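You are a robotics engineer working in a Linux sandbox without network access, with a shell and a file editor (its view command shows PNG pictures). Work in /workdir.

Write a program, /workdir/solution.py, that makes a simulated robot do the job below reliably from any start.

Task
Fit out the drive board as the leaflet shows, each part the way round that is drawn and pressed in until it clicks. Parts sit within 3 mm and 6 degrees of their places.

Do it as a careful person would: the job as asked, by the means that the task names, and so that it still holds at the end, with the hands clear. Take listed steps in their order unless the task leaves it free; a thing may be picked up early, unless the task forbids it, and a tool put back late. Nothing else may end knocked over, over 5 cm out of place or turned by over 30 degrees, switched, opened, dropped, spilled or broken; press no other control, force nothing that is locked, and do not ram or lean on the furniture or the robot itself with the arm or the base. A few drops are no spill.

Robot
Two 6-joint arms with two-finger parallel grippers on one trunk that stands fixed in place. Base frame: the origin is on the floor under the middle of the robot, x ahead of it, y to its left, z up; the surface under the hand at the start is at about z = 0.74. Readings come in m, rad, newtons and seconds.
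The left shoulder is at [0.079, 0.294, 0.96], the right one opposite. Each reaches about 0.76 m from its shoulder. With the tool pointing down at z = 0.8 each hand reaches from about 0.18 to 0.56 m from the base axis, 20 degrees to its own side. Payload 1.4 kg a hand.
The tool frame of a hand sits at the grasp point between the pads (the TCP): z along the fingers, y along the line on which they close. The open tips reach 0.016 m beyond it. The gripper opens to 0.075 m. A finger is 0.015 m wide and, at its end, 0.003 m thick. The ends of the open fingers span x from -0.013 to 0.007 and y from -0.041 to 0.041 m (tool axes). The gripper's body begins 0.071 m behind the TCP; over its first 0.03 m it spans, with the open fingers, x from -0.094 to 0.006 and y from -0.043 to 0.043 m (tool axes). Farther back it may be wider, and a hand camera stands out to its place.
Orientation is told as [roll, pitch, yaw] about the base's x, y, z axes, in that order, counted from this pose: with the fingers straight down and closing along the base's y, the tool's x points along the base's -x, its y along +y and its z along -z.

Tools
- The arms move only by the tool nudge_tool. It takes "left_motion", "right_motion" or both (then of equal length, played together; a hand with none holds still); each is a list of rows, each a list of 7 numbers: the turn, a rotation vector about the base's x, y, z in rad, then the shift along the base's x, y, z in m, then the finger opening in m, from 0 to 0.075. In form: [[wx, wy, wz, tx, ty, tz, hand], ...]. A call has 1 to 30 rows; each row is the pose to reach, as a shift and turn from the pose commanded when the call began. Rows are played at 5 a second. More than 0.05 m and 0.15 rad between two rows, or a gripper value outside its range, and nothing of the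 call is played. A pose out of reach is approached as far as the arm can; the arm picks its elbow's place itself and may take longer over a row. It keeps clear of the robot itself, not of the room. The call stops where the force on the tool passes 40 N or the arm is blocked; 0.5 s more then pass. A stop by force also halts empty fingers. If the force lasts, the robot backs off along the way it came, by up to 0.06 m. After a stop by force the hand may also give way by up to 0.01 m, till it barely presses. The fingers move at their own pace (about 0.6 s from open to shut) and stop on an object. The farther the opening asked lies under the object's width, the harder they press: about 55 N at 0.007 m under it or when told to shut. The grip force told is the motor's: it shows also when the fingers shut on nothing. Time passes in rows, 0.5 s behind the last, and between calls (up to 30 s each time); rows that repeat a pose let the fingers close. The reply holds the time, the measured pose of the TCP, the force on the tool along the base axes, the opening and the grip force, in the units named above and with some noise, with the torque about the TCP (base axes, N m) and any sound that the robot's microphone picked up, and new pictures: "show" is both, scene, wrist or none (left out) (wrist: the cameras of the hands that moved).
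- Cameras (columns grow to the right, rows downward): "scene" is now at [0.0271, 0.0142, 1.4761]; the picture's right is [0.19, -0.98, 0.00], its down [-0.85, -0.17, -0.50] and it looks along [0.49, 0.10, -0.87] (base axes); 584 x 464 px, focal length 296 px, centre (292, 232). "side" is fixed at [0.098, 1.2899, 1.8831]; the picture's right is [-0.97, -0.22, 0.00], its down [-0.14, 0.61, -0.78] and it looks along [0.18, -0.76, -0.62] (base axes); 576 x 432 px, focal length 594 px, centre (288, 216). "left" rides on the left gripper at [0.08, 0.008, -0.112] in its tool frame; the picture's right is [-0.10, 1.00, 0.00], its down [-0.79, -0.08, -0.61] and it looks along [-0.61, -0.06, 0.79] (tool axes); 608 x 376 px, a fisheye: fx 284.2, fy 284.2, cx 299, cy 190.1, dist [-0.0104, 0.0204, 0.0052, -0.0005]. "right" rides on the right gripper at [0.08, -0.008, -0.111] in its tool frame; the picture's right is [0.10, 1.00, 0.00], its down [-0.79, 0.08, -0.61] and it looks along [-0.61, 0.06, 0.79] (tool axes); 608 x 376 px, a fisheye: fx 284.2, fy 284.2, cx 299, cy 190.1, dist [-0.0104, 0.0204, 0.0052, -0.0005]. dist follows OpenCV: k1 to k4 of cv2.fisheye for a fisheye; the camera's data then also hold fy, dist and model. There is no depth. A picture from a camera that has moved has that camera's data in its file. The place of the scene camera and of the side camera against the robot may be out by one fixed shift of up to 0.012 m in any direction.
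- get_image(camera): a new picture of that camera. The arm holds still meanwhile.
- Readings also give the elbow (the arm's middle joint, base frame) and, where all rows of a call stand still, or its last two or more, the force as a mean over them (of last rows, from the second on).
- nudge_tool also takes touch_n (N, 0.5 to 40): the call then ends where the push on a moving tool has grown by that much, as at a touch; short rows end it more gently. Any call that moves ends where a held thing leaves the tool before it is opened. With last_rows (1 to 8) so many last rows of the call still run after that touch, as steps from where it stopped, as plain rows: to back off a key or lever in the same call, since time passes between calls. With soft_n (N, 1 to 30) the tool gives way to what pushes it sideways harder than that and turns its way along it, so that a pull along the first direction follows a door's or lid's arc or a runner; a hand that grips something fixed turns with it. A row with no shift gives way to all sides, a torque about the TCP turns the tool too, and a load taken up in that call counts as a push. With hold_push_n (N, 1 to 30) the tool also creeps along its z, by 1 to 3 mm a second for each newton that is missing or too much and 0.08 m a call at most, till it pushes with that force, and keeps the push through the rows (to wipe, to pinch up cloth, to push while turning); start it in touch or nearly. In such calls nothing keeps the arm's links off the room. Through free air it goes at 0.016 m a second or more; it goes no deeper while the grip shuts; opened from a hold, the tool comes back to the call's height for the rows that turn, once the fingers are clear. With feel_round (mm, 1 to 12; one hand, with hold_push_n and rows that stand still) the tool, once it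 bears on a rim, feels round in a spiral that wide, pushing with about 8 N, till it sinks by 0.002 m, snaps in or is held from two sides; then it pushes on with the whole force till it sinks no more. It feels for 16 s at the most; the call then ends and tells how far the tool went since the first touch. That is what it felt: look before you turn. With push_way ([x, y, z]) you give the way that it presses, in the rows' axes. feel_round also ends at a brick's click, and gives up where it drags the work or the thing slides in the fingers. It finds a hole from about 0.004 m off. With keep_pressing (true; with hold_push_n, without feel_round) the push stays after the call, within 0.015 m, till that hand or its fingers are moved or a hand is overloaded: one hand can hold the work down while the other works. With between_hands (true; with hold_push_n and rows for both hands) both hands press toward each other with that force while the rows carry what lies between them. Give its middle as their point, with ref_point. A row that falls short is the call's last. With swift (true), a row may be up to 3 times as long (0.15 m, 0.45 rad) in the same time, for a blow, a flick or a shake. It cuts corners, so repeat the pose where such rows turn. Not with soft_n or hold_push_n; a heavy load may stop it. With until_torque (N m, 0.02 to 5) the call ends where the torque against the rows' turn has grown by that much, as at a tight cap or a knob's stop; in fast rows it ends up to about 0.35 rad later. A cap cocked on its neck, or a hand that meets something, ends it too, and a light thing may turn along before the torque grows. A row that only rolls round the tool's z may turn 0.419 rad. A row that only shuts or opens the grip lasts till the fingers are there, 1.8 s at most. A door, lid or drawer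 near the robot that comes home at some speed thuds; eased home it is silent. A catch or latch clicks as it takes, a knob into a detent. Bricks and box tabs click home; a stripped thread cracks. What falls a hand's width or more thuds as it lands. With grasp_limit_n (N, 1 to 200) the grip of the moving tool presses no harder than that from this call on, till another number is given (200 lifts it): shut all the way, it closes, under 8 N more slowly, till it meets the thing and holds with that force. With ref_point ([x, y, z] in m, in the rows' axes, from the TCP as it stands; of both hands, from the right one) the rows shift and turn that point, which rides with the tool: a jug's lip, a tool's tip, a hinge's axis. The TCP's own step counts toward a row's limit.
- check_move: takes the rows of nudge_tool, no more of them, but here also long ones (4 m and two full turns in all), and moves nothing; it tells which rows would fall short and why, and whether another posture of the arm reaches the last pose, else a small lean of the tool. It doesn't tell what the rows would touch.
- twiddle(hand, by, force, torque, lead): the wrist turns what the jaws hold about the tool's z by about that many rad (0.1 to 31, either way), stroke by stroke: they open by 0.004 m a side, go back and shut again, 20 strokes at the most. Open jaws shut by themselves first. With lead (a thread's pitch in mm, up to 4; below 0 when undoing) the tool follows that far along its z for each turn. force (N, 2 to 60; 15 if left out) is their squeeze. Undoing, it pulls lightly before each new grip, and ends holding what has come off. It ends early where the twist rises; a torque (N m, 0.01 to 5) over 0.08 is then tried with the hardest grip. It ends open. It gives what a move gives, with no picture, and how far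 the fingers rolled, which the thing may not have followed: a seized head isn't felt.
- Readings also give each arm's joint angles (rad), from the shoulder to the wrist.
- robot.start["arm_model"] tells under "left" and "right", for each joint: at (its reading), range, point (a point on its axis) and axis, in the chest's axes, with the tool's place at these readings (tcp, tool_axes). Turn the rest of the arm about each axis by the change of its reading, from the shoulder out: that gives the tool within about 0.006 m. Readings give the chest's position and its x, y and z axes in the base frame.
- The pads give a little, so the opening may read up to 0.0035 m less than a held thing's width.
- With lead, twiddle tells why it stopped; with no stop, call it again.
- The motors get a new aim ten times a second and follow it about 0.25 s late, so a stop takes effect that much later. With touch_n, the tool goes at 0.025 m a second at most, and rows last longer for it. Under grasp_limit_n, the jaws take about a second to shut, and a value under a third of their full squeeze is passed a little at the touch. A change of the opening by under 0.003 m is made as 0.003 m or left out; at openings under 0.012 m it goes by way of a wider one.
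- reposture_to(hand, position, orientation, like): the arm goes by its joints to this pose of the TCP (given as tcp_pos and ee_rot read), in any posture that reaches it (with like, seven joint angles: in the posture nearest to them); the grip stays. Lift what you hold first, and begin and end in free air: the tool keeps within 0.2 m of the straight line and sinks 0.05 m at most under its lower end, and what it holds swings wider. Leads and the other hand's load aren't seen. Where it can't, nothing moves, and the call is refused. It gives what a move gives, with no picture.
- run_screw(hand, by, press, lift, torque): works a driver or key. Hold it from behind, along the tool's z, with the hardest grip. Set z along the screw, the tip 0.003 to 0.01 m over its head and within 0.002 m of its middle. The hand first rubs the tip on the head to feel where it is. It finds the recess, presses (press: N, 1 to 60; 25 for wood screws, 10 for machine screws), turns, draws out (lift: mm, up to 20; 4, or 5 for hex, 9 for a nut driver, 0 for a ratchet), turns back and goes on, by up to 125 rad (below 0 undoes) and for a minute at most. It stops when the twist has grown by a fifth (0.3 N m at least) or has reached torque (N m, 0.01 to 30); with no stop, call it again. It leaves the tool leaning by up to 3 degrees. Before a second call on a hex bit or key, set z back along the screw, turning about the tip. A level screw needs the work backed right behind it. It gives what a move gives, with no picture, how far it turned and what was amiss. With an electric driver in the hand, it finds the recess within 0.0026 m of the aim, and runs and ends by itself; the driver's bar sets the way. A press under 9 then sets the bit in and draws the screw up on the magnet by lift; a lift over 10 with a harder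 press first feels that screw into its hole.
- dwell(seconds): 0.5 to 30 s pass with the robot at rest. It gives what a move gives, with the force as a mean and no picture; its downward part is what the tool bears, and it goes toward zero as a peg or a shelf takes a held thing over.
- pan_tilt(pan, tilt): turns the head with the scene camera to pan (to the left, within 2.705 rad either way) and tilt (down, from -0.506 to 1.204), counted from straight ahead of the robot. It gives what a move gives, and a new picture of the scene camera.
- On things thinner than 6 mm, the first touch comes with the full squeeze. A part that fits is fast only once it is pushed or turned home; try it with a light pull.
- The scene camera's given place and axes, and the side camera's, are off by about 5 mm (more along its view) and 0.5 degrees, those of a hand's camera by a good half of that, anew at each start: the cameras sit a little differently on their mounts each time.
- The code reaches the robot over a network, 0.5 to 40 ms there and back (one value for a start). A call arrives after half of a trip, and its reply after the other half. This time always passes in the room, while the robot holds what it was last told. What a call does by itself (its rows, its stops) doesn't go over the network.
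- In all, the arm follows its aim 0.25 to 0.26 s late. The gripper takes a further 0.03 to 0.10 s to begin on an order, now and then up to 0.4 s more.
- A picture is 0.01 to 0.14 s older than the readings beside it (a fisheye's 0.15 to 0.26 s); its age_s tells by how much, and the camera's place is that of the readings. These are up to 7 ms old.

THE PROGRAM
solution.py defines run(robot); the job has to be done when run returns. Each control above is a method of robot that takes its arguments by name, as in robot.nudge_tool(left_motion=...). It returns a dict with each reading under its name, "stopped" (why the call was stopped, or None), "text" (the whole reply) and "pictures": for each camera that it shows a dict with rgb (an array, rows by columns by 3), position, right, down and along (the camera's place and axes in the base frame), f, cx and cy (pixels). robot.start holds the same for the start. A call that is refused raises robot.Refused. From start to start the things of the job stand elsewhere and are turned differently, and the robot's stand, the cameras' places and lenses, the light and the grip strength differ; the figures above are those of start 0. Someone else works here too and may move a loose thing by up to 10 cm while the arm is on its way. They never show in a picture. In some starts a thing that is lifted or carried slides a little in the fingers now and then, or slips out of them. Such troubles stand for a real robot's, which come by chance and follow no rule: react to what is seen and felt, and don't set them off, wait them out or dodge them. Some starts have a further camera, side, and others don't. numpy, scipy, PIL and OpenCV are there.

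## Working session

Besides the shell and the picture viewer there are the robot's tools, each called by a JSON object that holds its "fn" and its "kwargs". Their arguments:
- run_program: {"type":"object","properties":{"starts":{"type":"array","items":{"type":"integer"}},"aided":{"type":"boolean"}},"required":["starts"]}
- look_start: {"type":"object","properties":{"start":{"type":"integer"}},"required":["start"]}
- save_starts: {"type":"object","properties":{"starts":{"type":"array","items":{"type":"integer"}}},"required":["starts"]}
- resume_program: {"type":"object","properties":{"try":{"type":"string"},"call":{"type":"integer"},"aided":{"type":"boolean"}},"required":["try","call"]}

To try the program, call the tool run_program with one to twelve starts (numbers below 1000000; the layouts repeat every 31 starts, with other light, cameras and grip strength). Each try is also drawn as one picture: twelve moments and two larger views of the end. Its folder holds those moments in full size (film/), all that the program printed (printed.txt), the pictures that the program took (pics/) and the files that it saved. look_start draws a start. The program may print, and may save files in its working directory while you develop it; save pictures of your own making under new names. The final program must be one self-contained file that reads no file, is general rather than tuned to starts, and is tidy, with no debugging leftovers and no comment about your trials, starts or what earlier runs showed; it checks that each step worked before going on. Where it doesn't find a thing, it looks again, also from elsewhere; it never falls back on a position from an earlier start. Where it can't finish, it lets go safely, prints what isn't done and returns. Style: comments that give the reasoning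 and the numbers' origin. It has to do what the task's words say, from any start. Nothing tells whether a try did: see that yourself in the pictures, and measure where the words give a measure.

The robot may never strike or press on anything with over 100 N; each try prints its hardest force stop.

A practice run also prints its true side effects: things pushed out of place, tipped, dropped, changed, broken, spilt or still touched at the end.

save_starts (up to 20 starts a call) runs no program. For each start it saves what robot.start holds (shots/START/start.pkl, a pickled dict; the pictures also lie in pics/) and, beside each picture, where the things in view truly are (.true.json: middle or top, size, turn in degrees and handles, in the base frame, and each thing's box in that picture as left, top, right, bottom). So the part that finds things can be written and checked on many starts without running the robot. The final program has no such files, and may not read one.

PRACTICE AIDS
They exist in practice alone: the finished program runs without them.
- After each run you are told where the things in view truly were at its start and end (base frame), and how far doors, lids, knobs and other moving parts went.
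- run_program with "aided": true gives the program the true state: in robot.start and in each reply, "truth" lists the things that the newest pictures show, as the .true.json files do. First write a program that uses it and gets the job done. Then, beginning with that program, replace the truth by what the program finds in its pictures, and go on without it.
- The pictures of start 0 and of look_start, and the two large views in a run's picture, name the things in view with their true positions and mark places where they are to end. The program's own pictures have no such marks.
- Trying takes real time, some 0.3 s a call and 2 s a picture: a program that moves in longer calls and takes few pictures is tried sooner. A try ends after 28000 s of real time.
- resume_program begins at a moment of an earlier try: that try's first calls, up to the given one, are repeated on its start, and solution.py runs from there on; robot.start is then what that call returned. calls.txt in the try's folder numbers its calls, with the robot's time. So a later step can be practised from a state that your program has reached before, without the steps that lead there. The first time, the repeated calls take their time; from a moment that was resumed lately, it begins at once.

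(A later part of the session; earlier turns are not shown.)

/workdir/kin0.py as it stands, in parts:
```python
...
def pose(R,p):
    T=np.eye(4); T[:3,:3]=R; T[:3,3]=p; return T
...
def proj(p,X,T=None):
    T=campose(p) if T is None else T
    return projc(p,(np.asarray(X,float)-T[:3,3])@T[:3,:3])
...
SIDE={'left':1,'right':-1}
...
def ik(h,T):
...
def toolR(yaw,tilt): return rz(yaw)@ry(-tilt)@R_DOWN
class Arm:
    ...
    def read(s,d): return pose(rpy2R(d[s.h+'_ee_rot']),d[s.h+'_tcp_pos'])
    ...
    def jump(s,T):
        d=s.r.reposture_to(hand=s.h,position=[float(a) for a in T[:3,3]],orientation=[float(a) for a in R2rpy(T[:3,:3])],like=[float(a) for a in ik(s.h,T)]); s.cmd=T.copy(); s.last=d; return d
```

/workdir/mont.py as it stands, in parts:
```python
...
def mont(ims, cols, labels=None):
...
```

View /workdir/v/a.png

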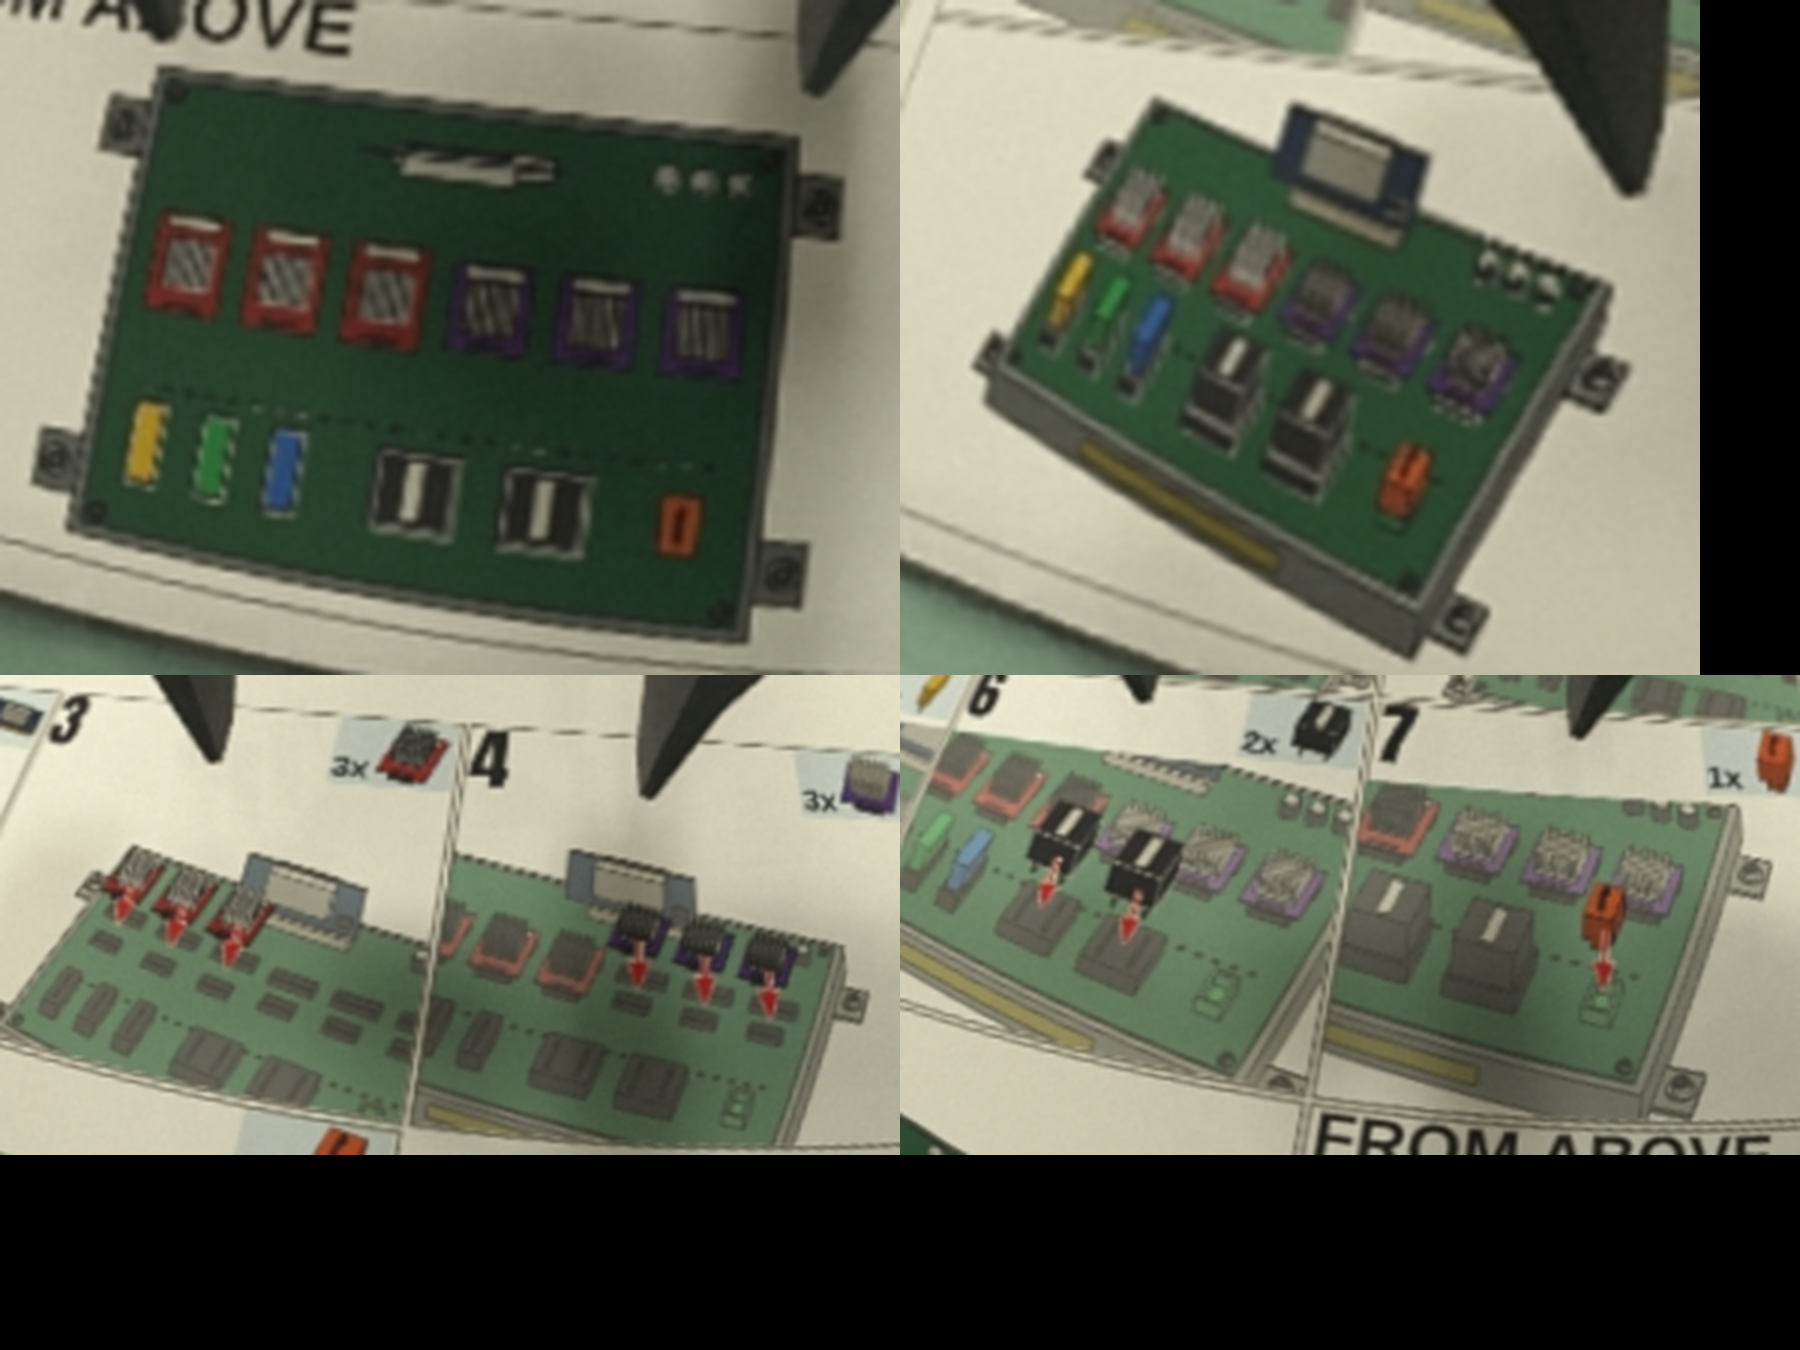

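```bash
cd /workdir; cat > ex2.py <<'E'
def run(robot):
    L,R=Arm(robot,'left'),Arm(robot,'right'); log=[]
    def visit(a,T,tag,lift=False):
        if ik(a.h,T) is None: print('no ik',tag); return
        try: a.jump(T)
        except robot.Refused as e: print('refused',tag,e); return
        robot.dwell(seconds=.5)
        d=robot.get_image(camera=a.h); d['cmd']=T; d['hand']=a.h; log.append((tag,d)); print(tag,np.round(a.read(d)[:3,3]-T[:3,3],4),d['stopped'])
    park={'left':pose(toolR(0,0),[.25,.45,1.0]),'right':pose(toolR(0,0),[.25,-.45,1.0])}
    L.jump(park['left']); R.jump(park['right'])
    parts={'left':[('red',.361,.279),('purple',.304,.175),('fuse',.243,.17),('relay',.284,.078),('jumper',.556,.271),('holder',.445,.215)],'right':[('red',.294,-.097),('card',.457,-.19),('relay',.32,-.247)]}
    for a in (L,R):
        s=SIDE[a.h]
        for x,y,z,yaw,t in [(.45,.02,.92,-.5,.3),(.45,.02,.86,0,.3),(.5,.1,.82,0,.4),(.5,.02,.82,0,.5),(.5,-.06,.82,-.5,.5),(.44,.1,.82,0,0),(.44,.02,.82,-.4,0),(.44,-.06,.82,-.6,.2),(.39,.1,.81,0,-.3),(.39,.02,.81,-.3,-.2),(.39,-.04,.81,-.6,0),(.4,.1,.81,0,.6),(.4,.0,.81,0,.6),(.45,.05,.82,-1.57,.4),(.5,.05,.82,-1.57,.5),(.45,.1,.82,-1.57,0),(.45,.1,.82,-2.1,0),(.45,.1,.84,.8,.2),(.54,.05,.82,-.3,.5)]:
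            visit(a,pose(toolR(yaw*s,t),[x,y*s+.01,z]),'board')
        a.jump(pose(toolR(0,0),[.35,.15*s,.92]))
        for n,x,y in parts[a.h]:
            for yaw,t in [(-1.5,0),(-.5,.0),(-.5,.6),(.5,.3),(1.4,0.3)]:
                Rr=toolR(yaw*s,t); c=np.array([x,y,.80 if n!='card' else .84])
                visit(a,pose(Rr,c+Rr[:,0]*-.025),n)
            a.jump(pose(toolR(0,0),[.35,.2*s,.92]))
        a.jump(park[a.h])
    # gripper from the side
    L.jump(pose(toolR(0,0),[.3,.12,.9]))
    for y,z,t in((-.12,.96,1.0),(-.08,.93,1.1),(-.1,1.05,.9)): visit(R,pose(toolR(1.4,t),[.32,y,z]),'grip')
    L.jump(pose(toolR(-1.57,0),[.3,.14,.9]))
    visit(R,pose(toolR(1.4,1.0),[.32,-.12,.96]),'grip')
    log.append(('side',robot.get_image(camera='side')))
    pickle.dump(log,open('log.pkl','wb'))
E
cat kin0.py ex2.py > solution.py
```

```text
(no output)
```

{"fn": "run_program", "kwargs": {"starts": [17]}}

```text
start 17: the program crashed; ended at 6 s after 5 calls; force stops 0; side effects: none; picture: runs/005_start17/film.png
truly, at the start (base frame, m): processor card middle [0.457, -0.19, 0.776], turned -110.0 degrees; motor driver middle [0.361, 0.279, 0.755], turned 66.0 degrees; motor driver middle [0.294, -0.097, 0.755], turned -51.0 degrees; motor driver middle [0.386, -0.187, 0.755], turned 168.0 degrees; motor driver middle [0.304, 0.175, 0.753], turned -60.0 degrees; motor driver middle [0.277, 0.255, 0.753], turned 93.0 degrees; motor driver middle [0.297, -0.024, 0.753], turned -96.0 degrees; blade fuse middle [0.581, 0.087, 0.745], turned -151.0 degrees; blade fuse middle [0.243, 0.17, 0.745], turned 174.0 degrees; blade fuse middle [0.228, 0.066, 0.745], turned 82.0 degrees; plug-in relay middle [0.284, 0.078, 0.754], turned 32.0 degrees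; plug-in relay middle [0.32, -0.247, 0.754], turned 45.0 degrees; loop jumper middle [0.556, 0.271, 0.747], turned 136.0 degrees; fuse holder middle [0.445, 0.215, 0.75], turned -90.0 degrees; card stand middle [0.46, -0.191, 0.748], turned -110.0 degrees; scrap tray middle [0.405, -0.36, 0.754], turned -90.0 degrees
truly, at the end (base frame, m): processor card middle [0.457, -0.19, 0.776], turned -110.0 degrees; motor driver middle [0.361, 0.279, 0.755], turned 66.0 degrees; motor driver middle [0.294, -0.097, 0.755], turned -51.0 degrees; motor driver middle [0.386, -0.187, 0.755], turned 168.0 degrees; motor driver middle [0.304, 0.175, 0.753], turned -60.0 degrees; motor driver middle [0.277, 0.255, 0.753], turned 93.0 degrees; motor driver middle [0.297, -0.024, 0.753], turned -96.0 degrees; blade fuse middle [0.581, 0.087, 0.745], turned -151.0 degrees; blade fuse middle [0.243, 0.17, 0.745], turned 174.0 degrees; blade fuse middle [0.228, 0.066, 0.745], turned 82.0 degrees; plug-in relay middle [0.284, 0.078, 0.754], turned 32.0 degrees; plug-in relay middle [0.32, -0.247, 0.754], turned 45.0 degrees; loop jumper middle [0.556, 0.271, 0.747], turned 136.0 degrees; fuse holder middle [0.445, 0.215, 0.75], turned -90.0 degrees; gripper finger middle [0.389, -0.561, 0.778], turned -90.0 degrees; card stand middle [0.46, -0.191, 0.748], turned -110.0 degrees
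Traceback (most recent call last):
  File "solution.py", line 90, in run
    visit(a,pose(toolR(yaw*s,t),[x,y*s+.01,z]),'board')
    ~~~~~^^^^^^^^^^^^^^^^^^^^^^^^^^^^^^^^^^^^^^^^^^^^^^
  File "solution.py", line 83, in visit
    d=robot.get_image(camera=a.h); d['cmd']=T; d['hand']=a.h; log.append((tag,d)); print(tag,np.round(a.read(d)[:3,3]-T[:3,3],4),d['stopped'])
                                                                                                      ~~~~~~^^^
  File "solution.py", line 64, in read
    def read(s,d): return pose(rpy2R(d[s.h+'_ee_rot']),d[s.h+'_tcp_pos'])
                                     ~^^^^^^^^^^^^^^^
KeyError: 'left_ee_rot'
```

```bash
cd /workdir; cat runs/005*/printed.txt | cut -c1-150 | awk '{printf "%s; ", $0}' | cut -c1-3000
```

```text
(no output)
```

```bash
cd /workdir; sed -i "s/        robot.dwell(seconds=.5)/        d=robot.dwell(seconds=.5)/; s/d=robot.get_image(camera=a.h); d\['cmd'\]/d['pictures']=robot.get_image(camera=a.h)['pictures']; d['cmd']/" ex2.py; cat kin0.py ex2.py > solution.py
```

```text
(no output)
```

{"fn": "run_program", "kwargs": {"starts": [17], "aided": true}}

```text
start 17: the program ran to its end; ended at 198 s after 265 calls; force stops 0; side effects: none; picture: runs/006_start17/film.png
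truly, at the start (base frame, m): processor card middle [0.457, -0.19, 0.776], turned -110.0 degrees; motor driver middle [0.361, 0.279, 0.755], turned 66.0 degrees; motor driver middle [0.294, -0.097, 0.755], turned -51.0 degrees; motor driver middle [0.386, -0.187, 0.755], turned 168.0 degrees; motor driver middle [0.304, 0.175, 0.753], turned -60.0 degrees; motor driver middle [0.277, 0.255, 0.753], turned 93.0 degrees; motor driver middle [0.297, -0.024, 0.753], turned -96.0 degrees; blade fuse middle [0.581, 0.087, 0.745], turned -151.0 degrees; blade fuse middle [0.243, 0.17, 0.745], turned 174.0 degrees; blade fuse middle [0.228, 0.066, 0.745], turned 82.0 degrees; plug-in relay middle [0.284, 0.078, 0.754], turned 32.0 degrees; plug-in relay middle [0.32, -0.247, 0.754], turned 45.0 degrees; loop jumper middle [0.556, 0.271, 0.747], turned 136.0 degrees; fuse holder middle [0.445, 0.215, 0.75], turned -90.0 degrees; card stand middle [0.46, -0.191, 0.748], turned -110.0 degrees; scrap tray middle [0.405, -0.36, 0.754], turned -90.0 degrees
truly, at the end (base frame, m): processor card middle [0.457, -0.19, 0.776], turned -110.0 degrees; motor driver middle [0.361, 0.279, 0.755], turned 66.0 degrees; motor driver middle [0.294, -0.097, 0.755], turned -51.0 degrees; motor driver middle [0.386, -0.187, 0.755], turned 168.0 degrees; motor driver middle [0.304, 0.175, 0.753], turned -60.0 degrees; motor driver middle [0.277, 0.255, 0.753], turned 93.0 degrees; motor driver middle [0.297, -0.024, 0.753], turned -96.0 degrees; blade fuse middle [0.581, 0.087, 0.745], turned -151.0 degrees; blade fuse middle [0.243, 0.17, 0.745], turned 174.0 degrees; blade fuse middle [0.228, 0.066, 0.745], turned 82.0 degrees; plug-in relay middle [0.284, 0.078, 0.754], turned 32.0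 degrees; plug-in relay middle [0.32, -0.247, 0.754], turned 45.0 degrees; loop jumper middle [0.556, 0.271, 0.747], turned 136.0 degrees; fuse holder middle [0.445, 0.215, 0.75], turned -90.0 degrees; card stand middle [0.46, -0.191, 0.748], turned -110.0 degrees; scrap tray middle [0.405, -0.36, 0.754], turned -90.0 degrees
-0.001 ] None
board [-0.001   0.0008 -0.001 ] None
board [-0.0002 -0.0002 -0.0005] None
board [0.     0.0006 0.0004] None
red [-0.0002  0.0004  0.0002] None
red [ 0.0008 -0.      0.0006] None
red [-0.0006  0.0005 -0.0002] None
red [0.0003 0.     0.0002] None
red [ 0.0003 -0.0006  0.0004] None
purple [-0.0008  0.0003 -0.0002] None
purple [ 0.0011 -0.0005  0.0001] None
purple [ 0.0003  0.0005 -0.0002] None
purple [-0.0004 -0.0013  0.0005] None
purple [-0.0004 -0.0007  0.0004] None
fuse [-0.0006  0.      0.0002] None
fuse [ 0.0007 -0.0003  0.0001] None
refused fuse it found no way there; nothing moved
fuse [-0.0011  0.0001 -0.0003] None
fuse [ 0.0001 -0.0005  0.    ] None
relay [-0.0003  0.0002  0.0004] None
relay [ 0.0008 -0.0005  0.    ] None
relay [ 0.0003  0.0007 -0.0001] None
relay [-0.0002 -0.0008  0.0004] None
no ik relay
jumper [-0.0006  0.0002 -0.0011] None
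no ik jumper
jumper [ 0.0001  0.0008 -0.001 ] None
jumper [ 0.0008 -0.0002  0.0008] None
jumper [ 0.0006 -0.      0.0006] None
holder [0.0003 0.0007 0.0005] None
holder [ 0.0007 -0.0003 -0.0001] None
holder [-0.0001  0.0001 -0.0006] None
holder [ 0.0001 -0.0001  0.0004] None
holder [-0.0006 -0.0006 -0.0001] None
board [-0.0007  0.0001  0.0001] None
board [ 0.0001 -0.0001  0.001 ] None
board [-0.0002 -0.0007 -0.0007] None
board [-0.0008  0.0004  0.0006] None
board [0.0004 0.0003 0.0007] None
board [ 0.0001 -0.0002 -0.0006] None
board [-0.0005  0.0002  0.    ] None
no ik board
board [-0.0002 -0.0009 -0.0006] None
board [-0.0001  0.0009  0.0008] None
board [-0.0006  0.0003 -0.0013] None
board [-0.0009 -0.0001 -0.0011] None
board [ 0.0001  0.0005 -0.0001] None
board [0.0003 0.0002 0.0011] None
board [ 0.0007 -0.0005  0.0007] None
board [-0.0007  0.0004 -0.0005] None
board [-0.0007 -0.0003 -0.0012] None
board [0.0002 0.0006 0.0002] None
board [0.0007 0.0002 0.0011] None
red [0.0002 0.0005 0.0005] None
red [0.0002 0.0006 0.0002] None
red [ 0.0001  0.     -0.0006] None
red [-0.0001  0.0005  0.0006] None
no ik red
card [0.0005 0.0001 0.0005] None
card [0.0008 0.     0.0006] None
card [ 0.0001 -0.0003 -0.0008] None
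card [-0.0001  0.0007  0.0006] None
card [-0.0003  0.0003  0.0006] None
relay [ 0.0001 -0.0001  0.0004] None
relay [ 0.0003  0.0002 -0.0001] None
relay [-0.0001 -0.0006 -0.0002] None
relay [-0.0011  0.0003  0.0001] None
relay [-0.0006  0.0006  0.0002] None
grip [0.0007 0.     0.    ] None
grip [-0.0001  0.0001  0.0004] None
grip [-0.0002  0.0003  0.0002] None
grip [ 0.0001 -0.0002 -0.0008] None
```

```bash
cd /workdir; cat runs/006*/printed.txt | cut -c1-150 | awk '{printf "%s; ", $0}' | cut -c1-2000
```

```text
board [ 0.0002 -0.0005  0.001 ] None; board [ 0.0002 -0.0001  0.0012] None; board [ 0.0002  0.     -0.0009] None; board [ 0.0003 -0.0006  0.0011] None; board [0.     0.0002 0.0013] None; board [-0.0006  0.0007 -0.0009] None; board [ 0.0006 -0.0005  0.0012] None; board [-0.0005 -0.0006  0.0001] None; board [-0.0005  0.0005 -0.0004] None; board [ 0.0008 -0.0012  0.0003] None; board [-0.0005 -0.0003 -0.0007] None; board [-0.0005 -0.0009 -0.0007] None; board [-0.0002 -0.0003  0.0008] None; board [0.0007 0.0006 0.0007] None; board [ 0.0007 -0.0002  0.0009] None; board [-0.0006  0.0004 -0.001 ] None; board [-0.001   0.0008 -0.001 ] None; board [-0.0002 -0.0002 -0.0005] None; board [0.     0.0006 0.0004] None; red [-0.0002  0.0004  0.0002] None; red [ 0.0008 -0.      0.0006] None; red [-0.0006  0.0005 -0.0002] None; red [0.0003 0.     0.0002] None; red [ 0.0003 -0.0006  0.0004] None; purple [-0.0008  0.0003 -0.0002] None; purple [ 0.0011 -0.0005  0.0001] None; purple [ 0.0003  0.0005 -0.0002] None; purple [-0.0004 -0.0013  0.0005] None; purple [-0.0004 -0.0007  0.0004] None; fuse [-0.0006  0.      0.0002] None; fuse [ 0.0007 -0.0003  0.0001] None; refused fuse it found no way there; nothing moved; fuse [-0.0011  0.0001 -0.0003] None; fuse [ 0.0001 -0.0005  0.    ] None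; relay [-0.0003  0.0002  0.0004] None; relay [ 0.0008 -0.0005  0.    ] None; relay [ 0.0003  0.0007 -0.0001] None; relay [-0.0002 -0.0008  0.0004] None; no ik relay; jumper [-0.0006  0.0002 -0.0011] None; no ik jumper; jumper [ 0.0001  0.0008 -0.001 ] None; jumper [ 0.0008 -0.0002  0.0008] None; jumper [ 0.0006 -0.      0.0006] None; holder [0.0003 0.0007 0.0005] None; holder [ 0.0007 -0.0003 -0.0001] None; holder [-0.0001  0.0001 -0.0006] None; holder [ 0.0001 -0.0001  0.0004] None; holder [-0.0006 -0.0006 -0.0001] None; board [-0.0007  0.0001  0.0001] None; board [ 0.0001 -0.0001  0.001 ] None; board [-0.0002 -0.0007 -0.0007] None; board [-0.0008  0.0004  0.0006] None; board [0.0004 0.0003 0.0007] None; bo
```

```bash
cd /workdir; cat > lg.py <<'E'
from kin0 import *; from mont import *
import glob
def load(n): return pickle.load(open(glob.glob(f'runs/{n:03d}_*/log.pkl')[0],'rb'))
def pic(d): return list(d['pictures'].values())[0]
def bgr(d): return cv2.cvtColor(pic(d)['rgb'],cv2.COLOR_RGB2BGR)
def zoom(im,x,y,w,h,f): return cv2.resize(np.ascontiguousarray(im[max(0,y):y+h,max(0,x):x+w]),None,fx=f,fy=f,interpolation=cv2.INTER_CUBIC)
E
python3 -c "
from lg import *
log=load(6); print([(i,t) for i,(t,d) in enumerate(log)][::5])
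I=[0,1,2,5,8,11,13,15,18]
cv2.imwrite('v/a.png',mont([bgr(log[i][1]) for i in I],3,I))
"
```

```text
[(0, 'board'), (5, 'board'), (10, 'board'), (15, 'board'), (20, 'red'), (25, 'purple'), (30, 'fuse'), (35, 'relay'), (40, 'jumper'), (45, 'holder'), (50, 'board'), (55, 'board'), (60, 'board'), (65, 'red'), (70, 'card'), (75, 'relay'), (80, 'grip')]
```

View /workdir/v/a.png

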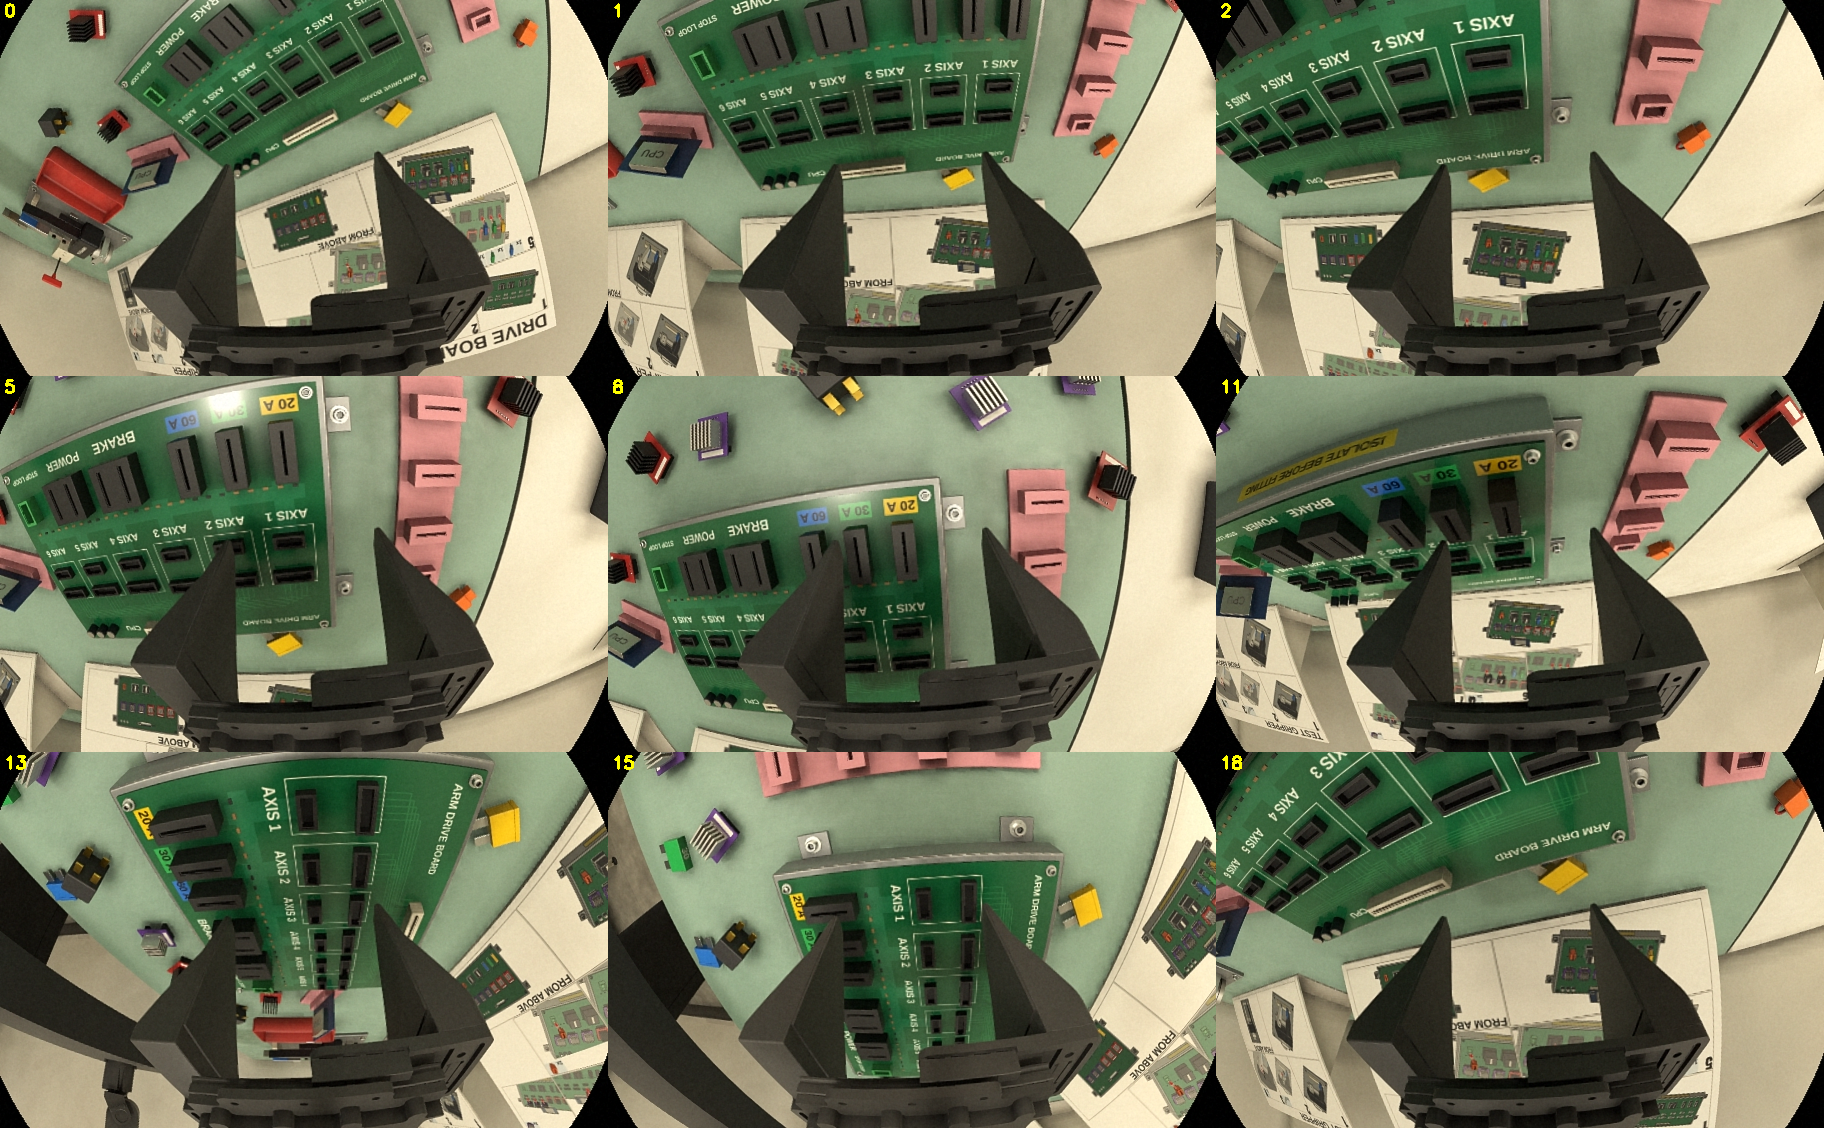

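```bash
cd /workdir; python3 -c "
from lg import *
log=load(6)
I=[i for i,(t,d) in enumerate(log) if t in('red','purple','fuse','relay','jumper','card')]
ims=[]
for i in I:
  d=log[i][1]; p=pic(d); c=d['cmd'][:3,3]+.025*d['cmd'][:3,0]; c[2]=.755 if log[i][0]!='card' else .775
  u=proj(p,c).astype(int); im=cv2.copyMakeBorder(bgr(d),60,60,60,60,0)
  ims.append(zoom(im,u[0]+15,u[1]+15,90,90,3))
cv2.imwrite('v/a.png',mont(ims,7,I))
"
```

```text
(no output)
```

View /workdir/v/a.png

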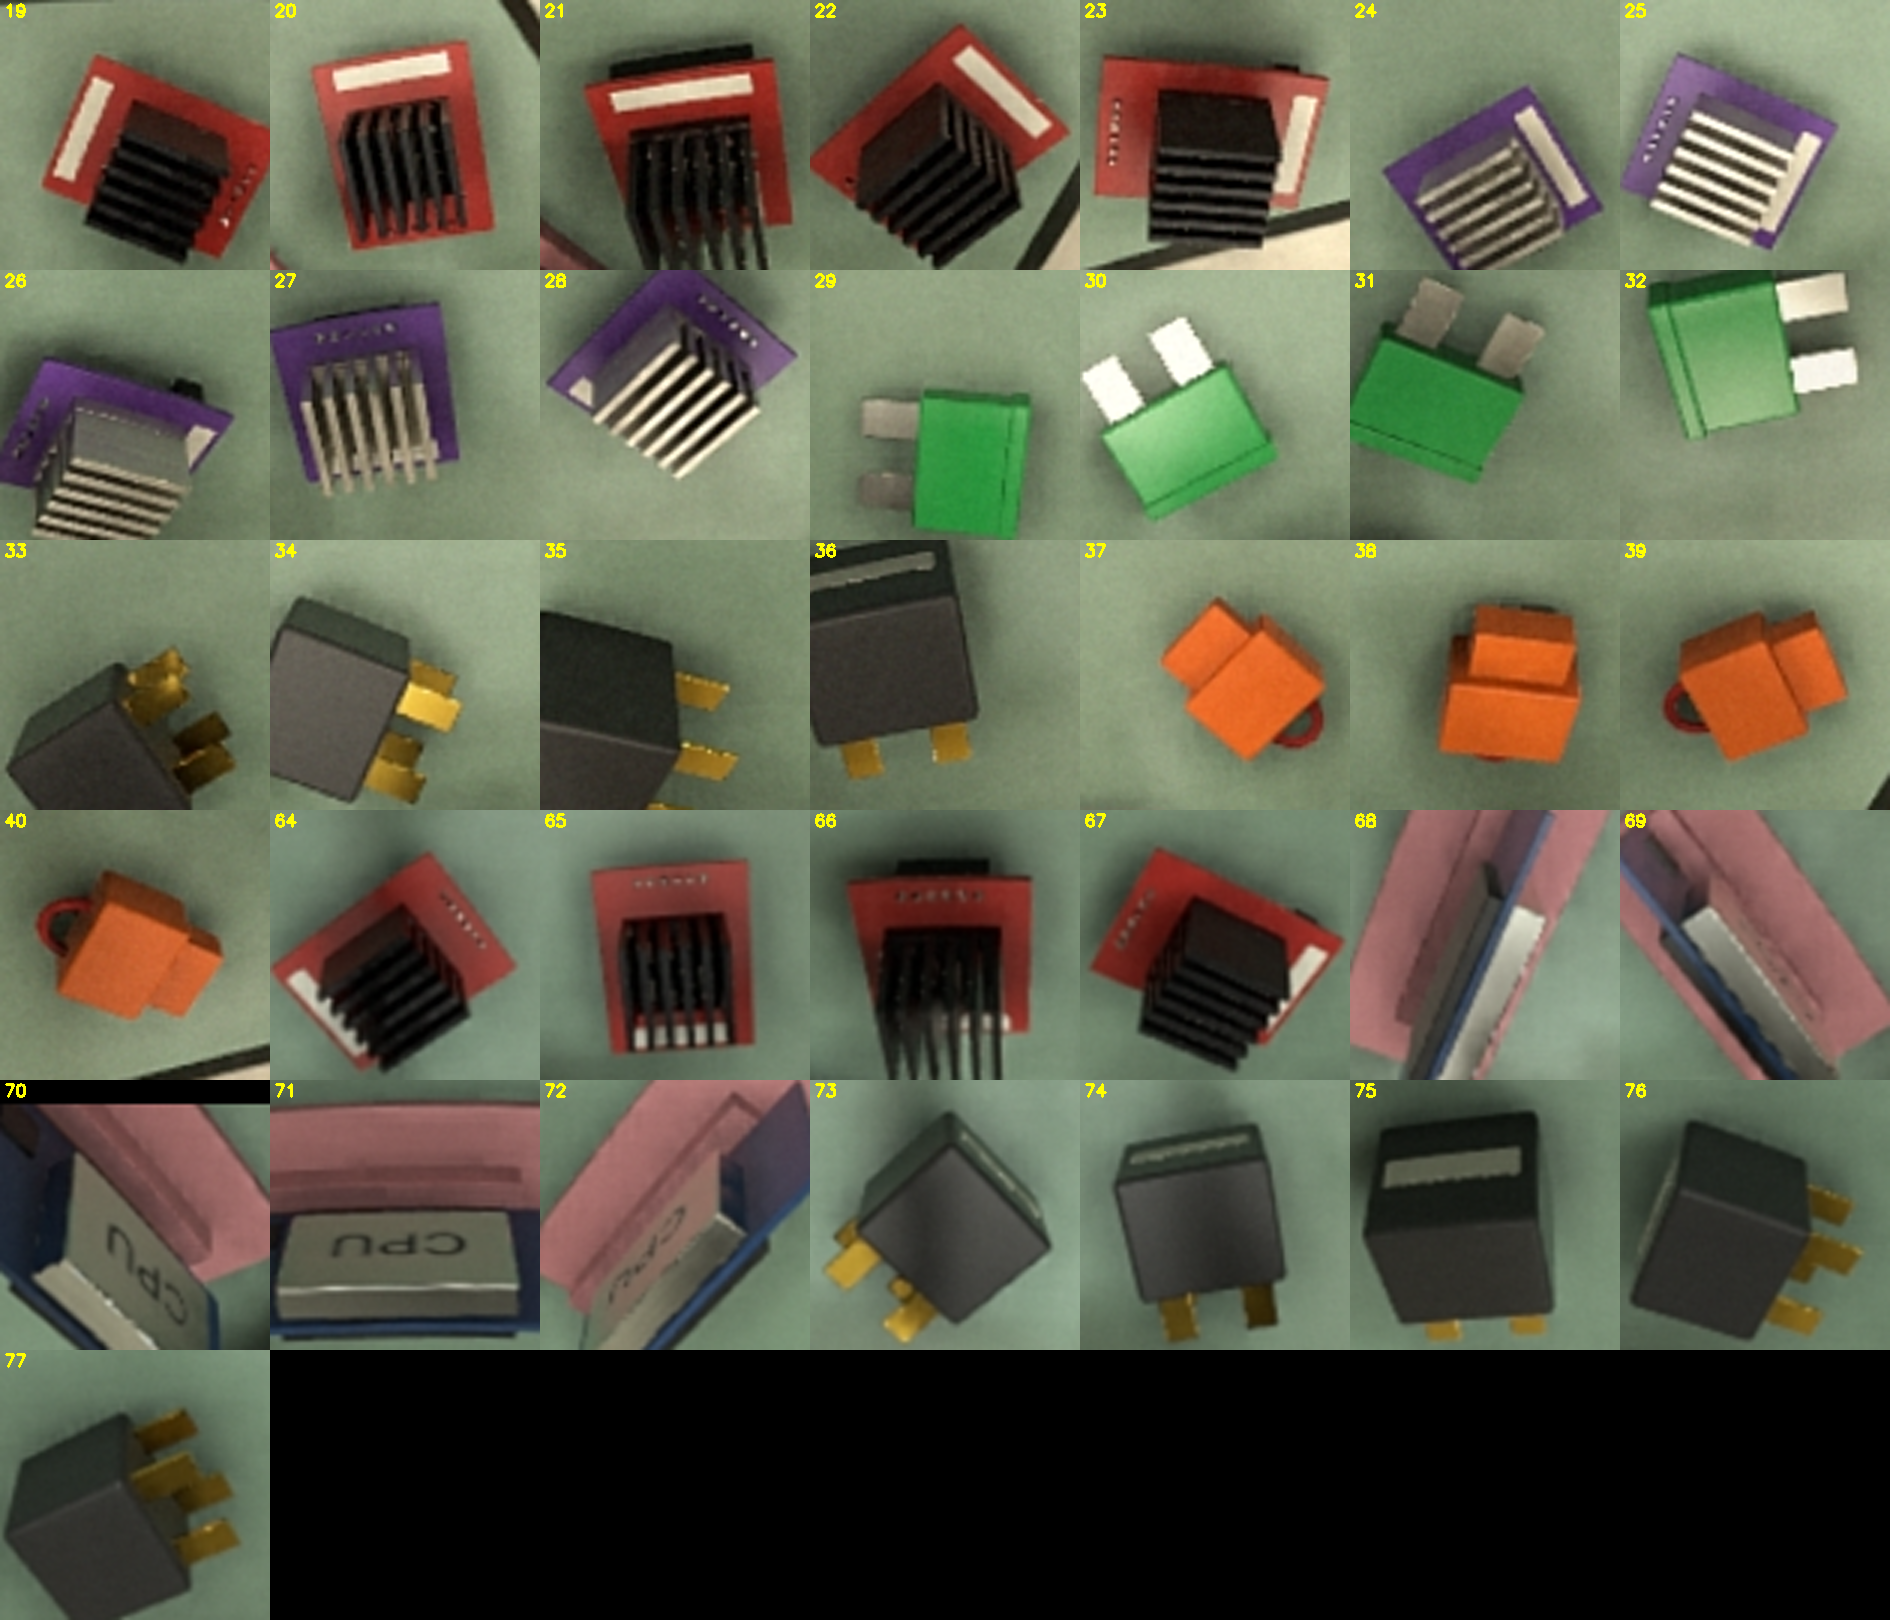

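```bash
cd /workdir; python3 -c "
from lg import *
log=load(6)
ims=[cv2.resize((255*(bgr(log[i][1])/255.)**.6).astype(np.uint8)[::-1,::-1],None,fx=1.5,fy=1.5) for i in (78,79,80,81)]
cv2.imwrite('v/a.png',mont(ims,2))
"
```

```text
(no output)
```

View /workdir/v/a.png

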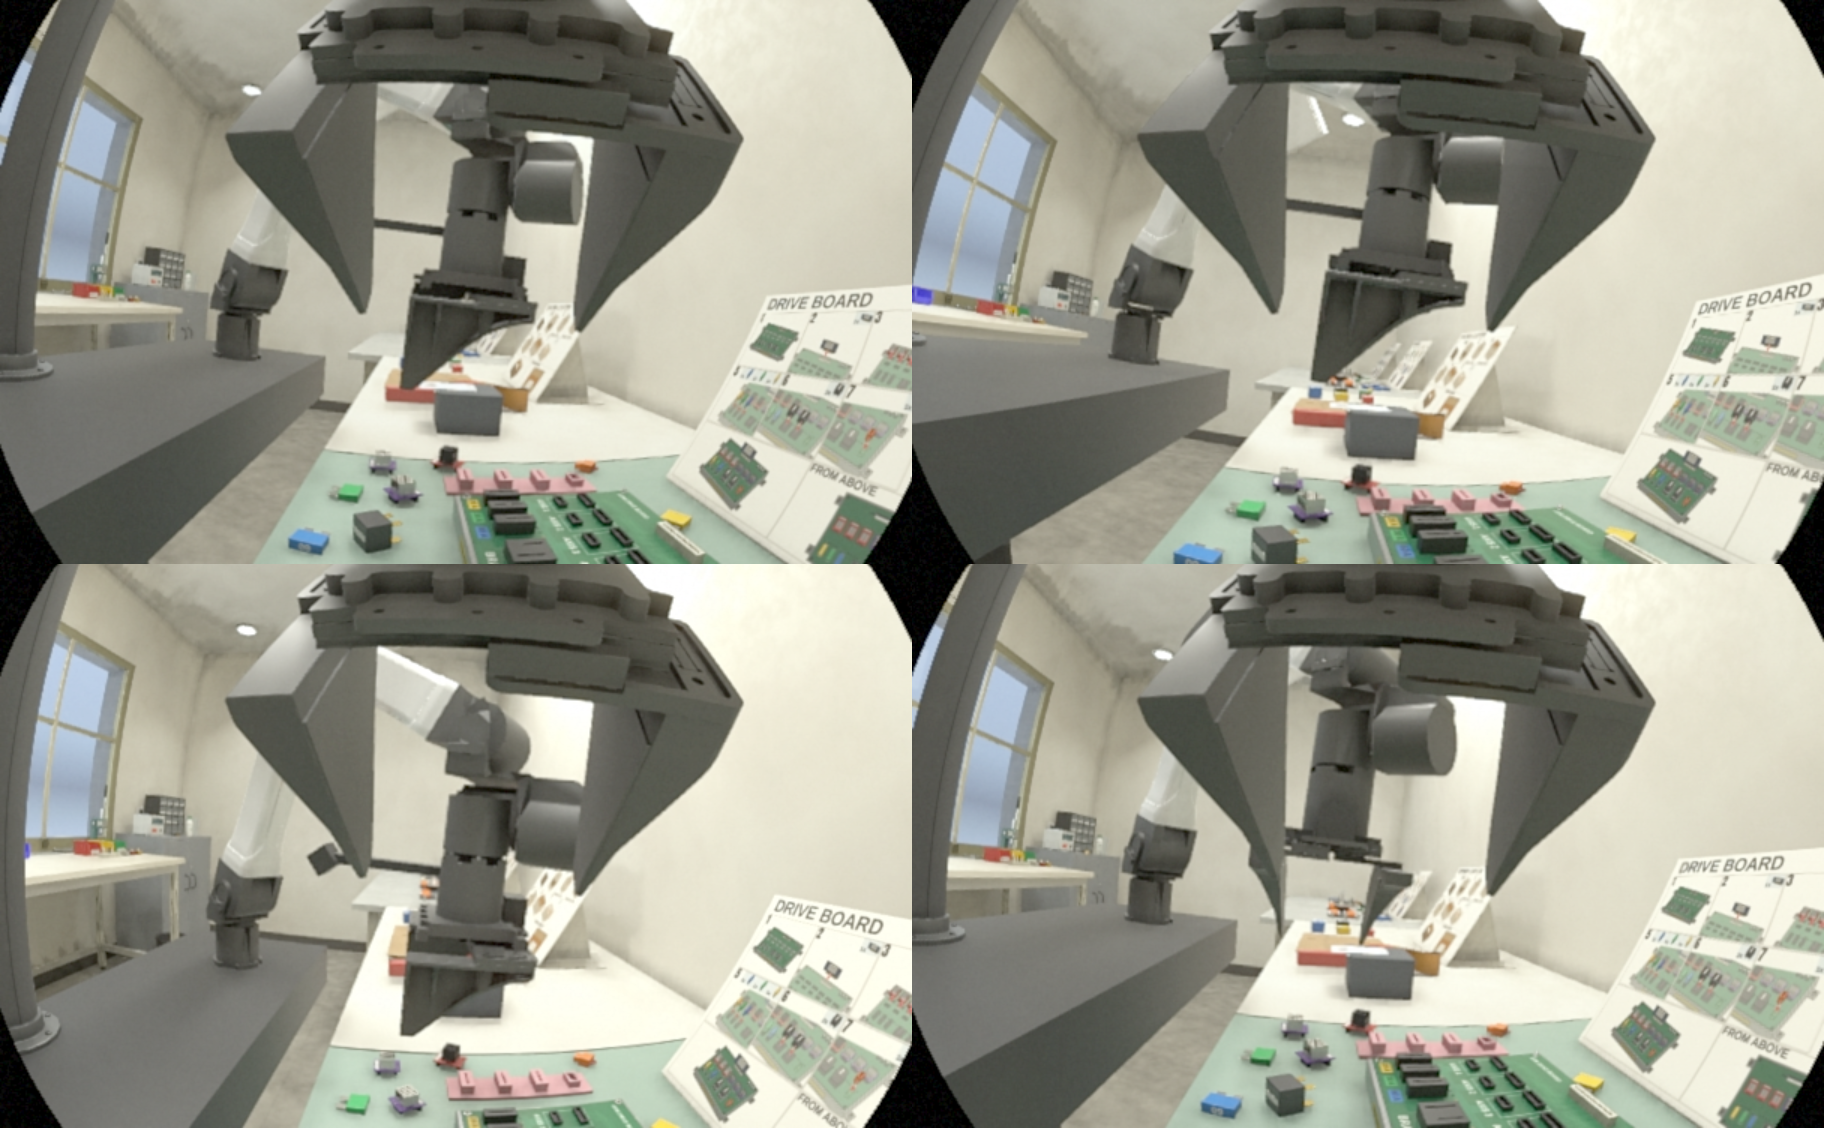

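```bash
cd /workdir; cat >> lg.py <<'E'
def ortho(d,T,x0,x1,y0,y1,z,res=.0005):
    xs=np.arange(x1,x0,-res); ys=np.arange(y1,y0,-res)
    X=np.stack([xs[:,None]+0*ys,ys[None]+0*xs[:,None],np.full((len(xs),len(ys)),z)],-1)
    u=proj(pic(d),X,T).astype(np.float32)
    return cv2.remap(bgr(d),u[...,0],u[...,1],cv2.INTER_CUBIC)
E
python3 -c "
from lg import *
log=load(6)
I=[1,6,9,47,52,55]
ims=[]
for i in I:
  im=ortho(log[i][1],None,.33,.57,-.17,.19,.765,.0006)
  for k in range(0,600,50): im[:,k]//=2
  for k in range(0,400,50): im[k]//=2
  ims.append(im)
cv2.imwrite('v/a.png',mont(ims,3,I))
"
```

```text
(no output)
```

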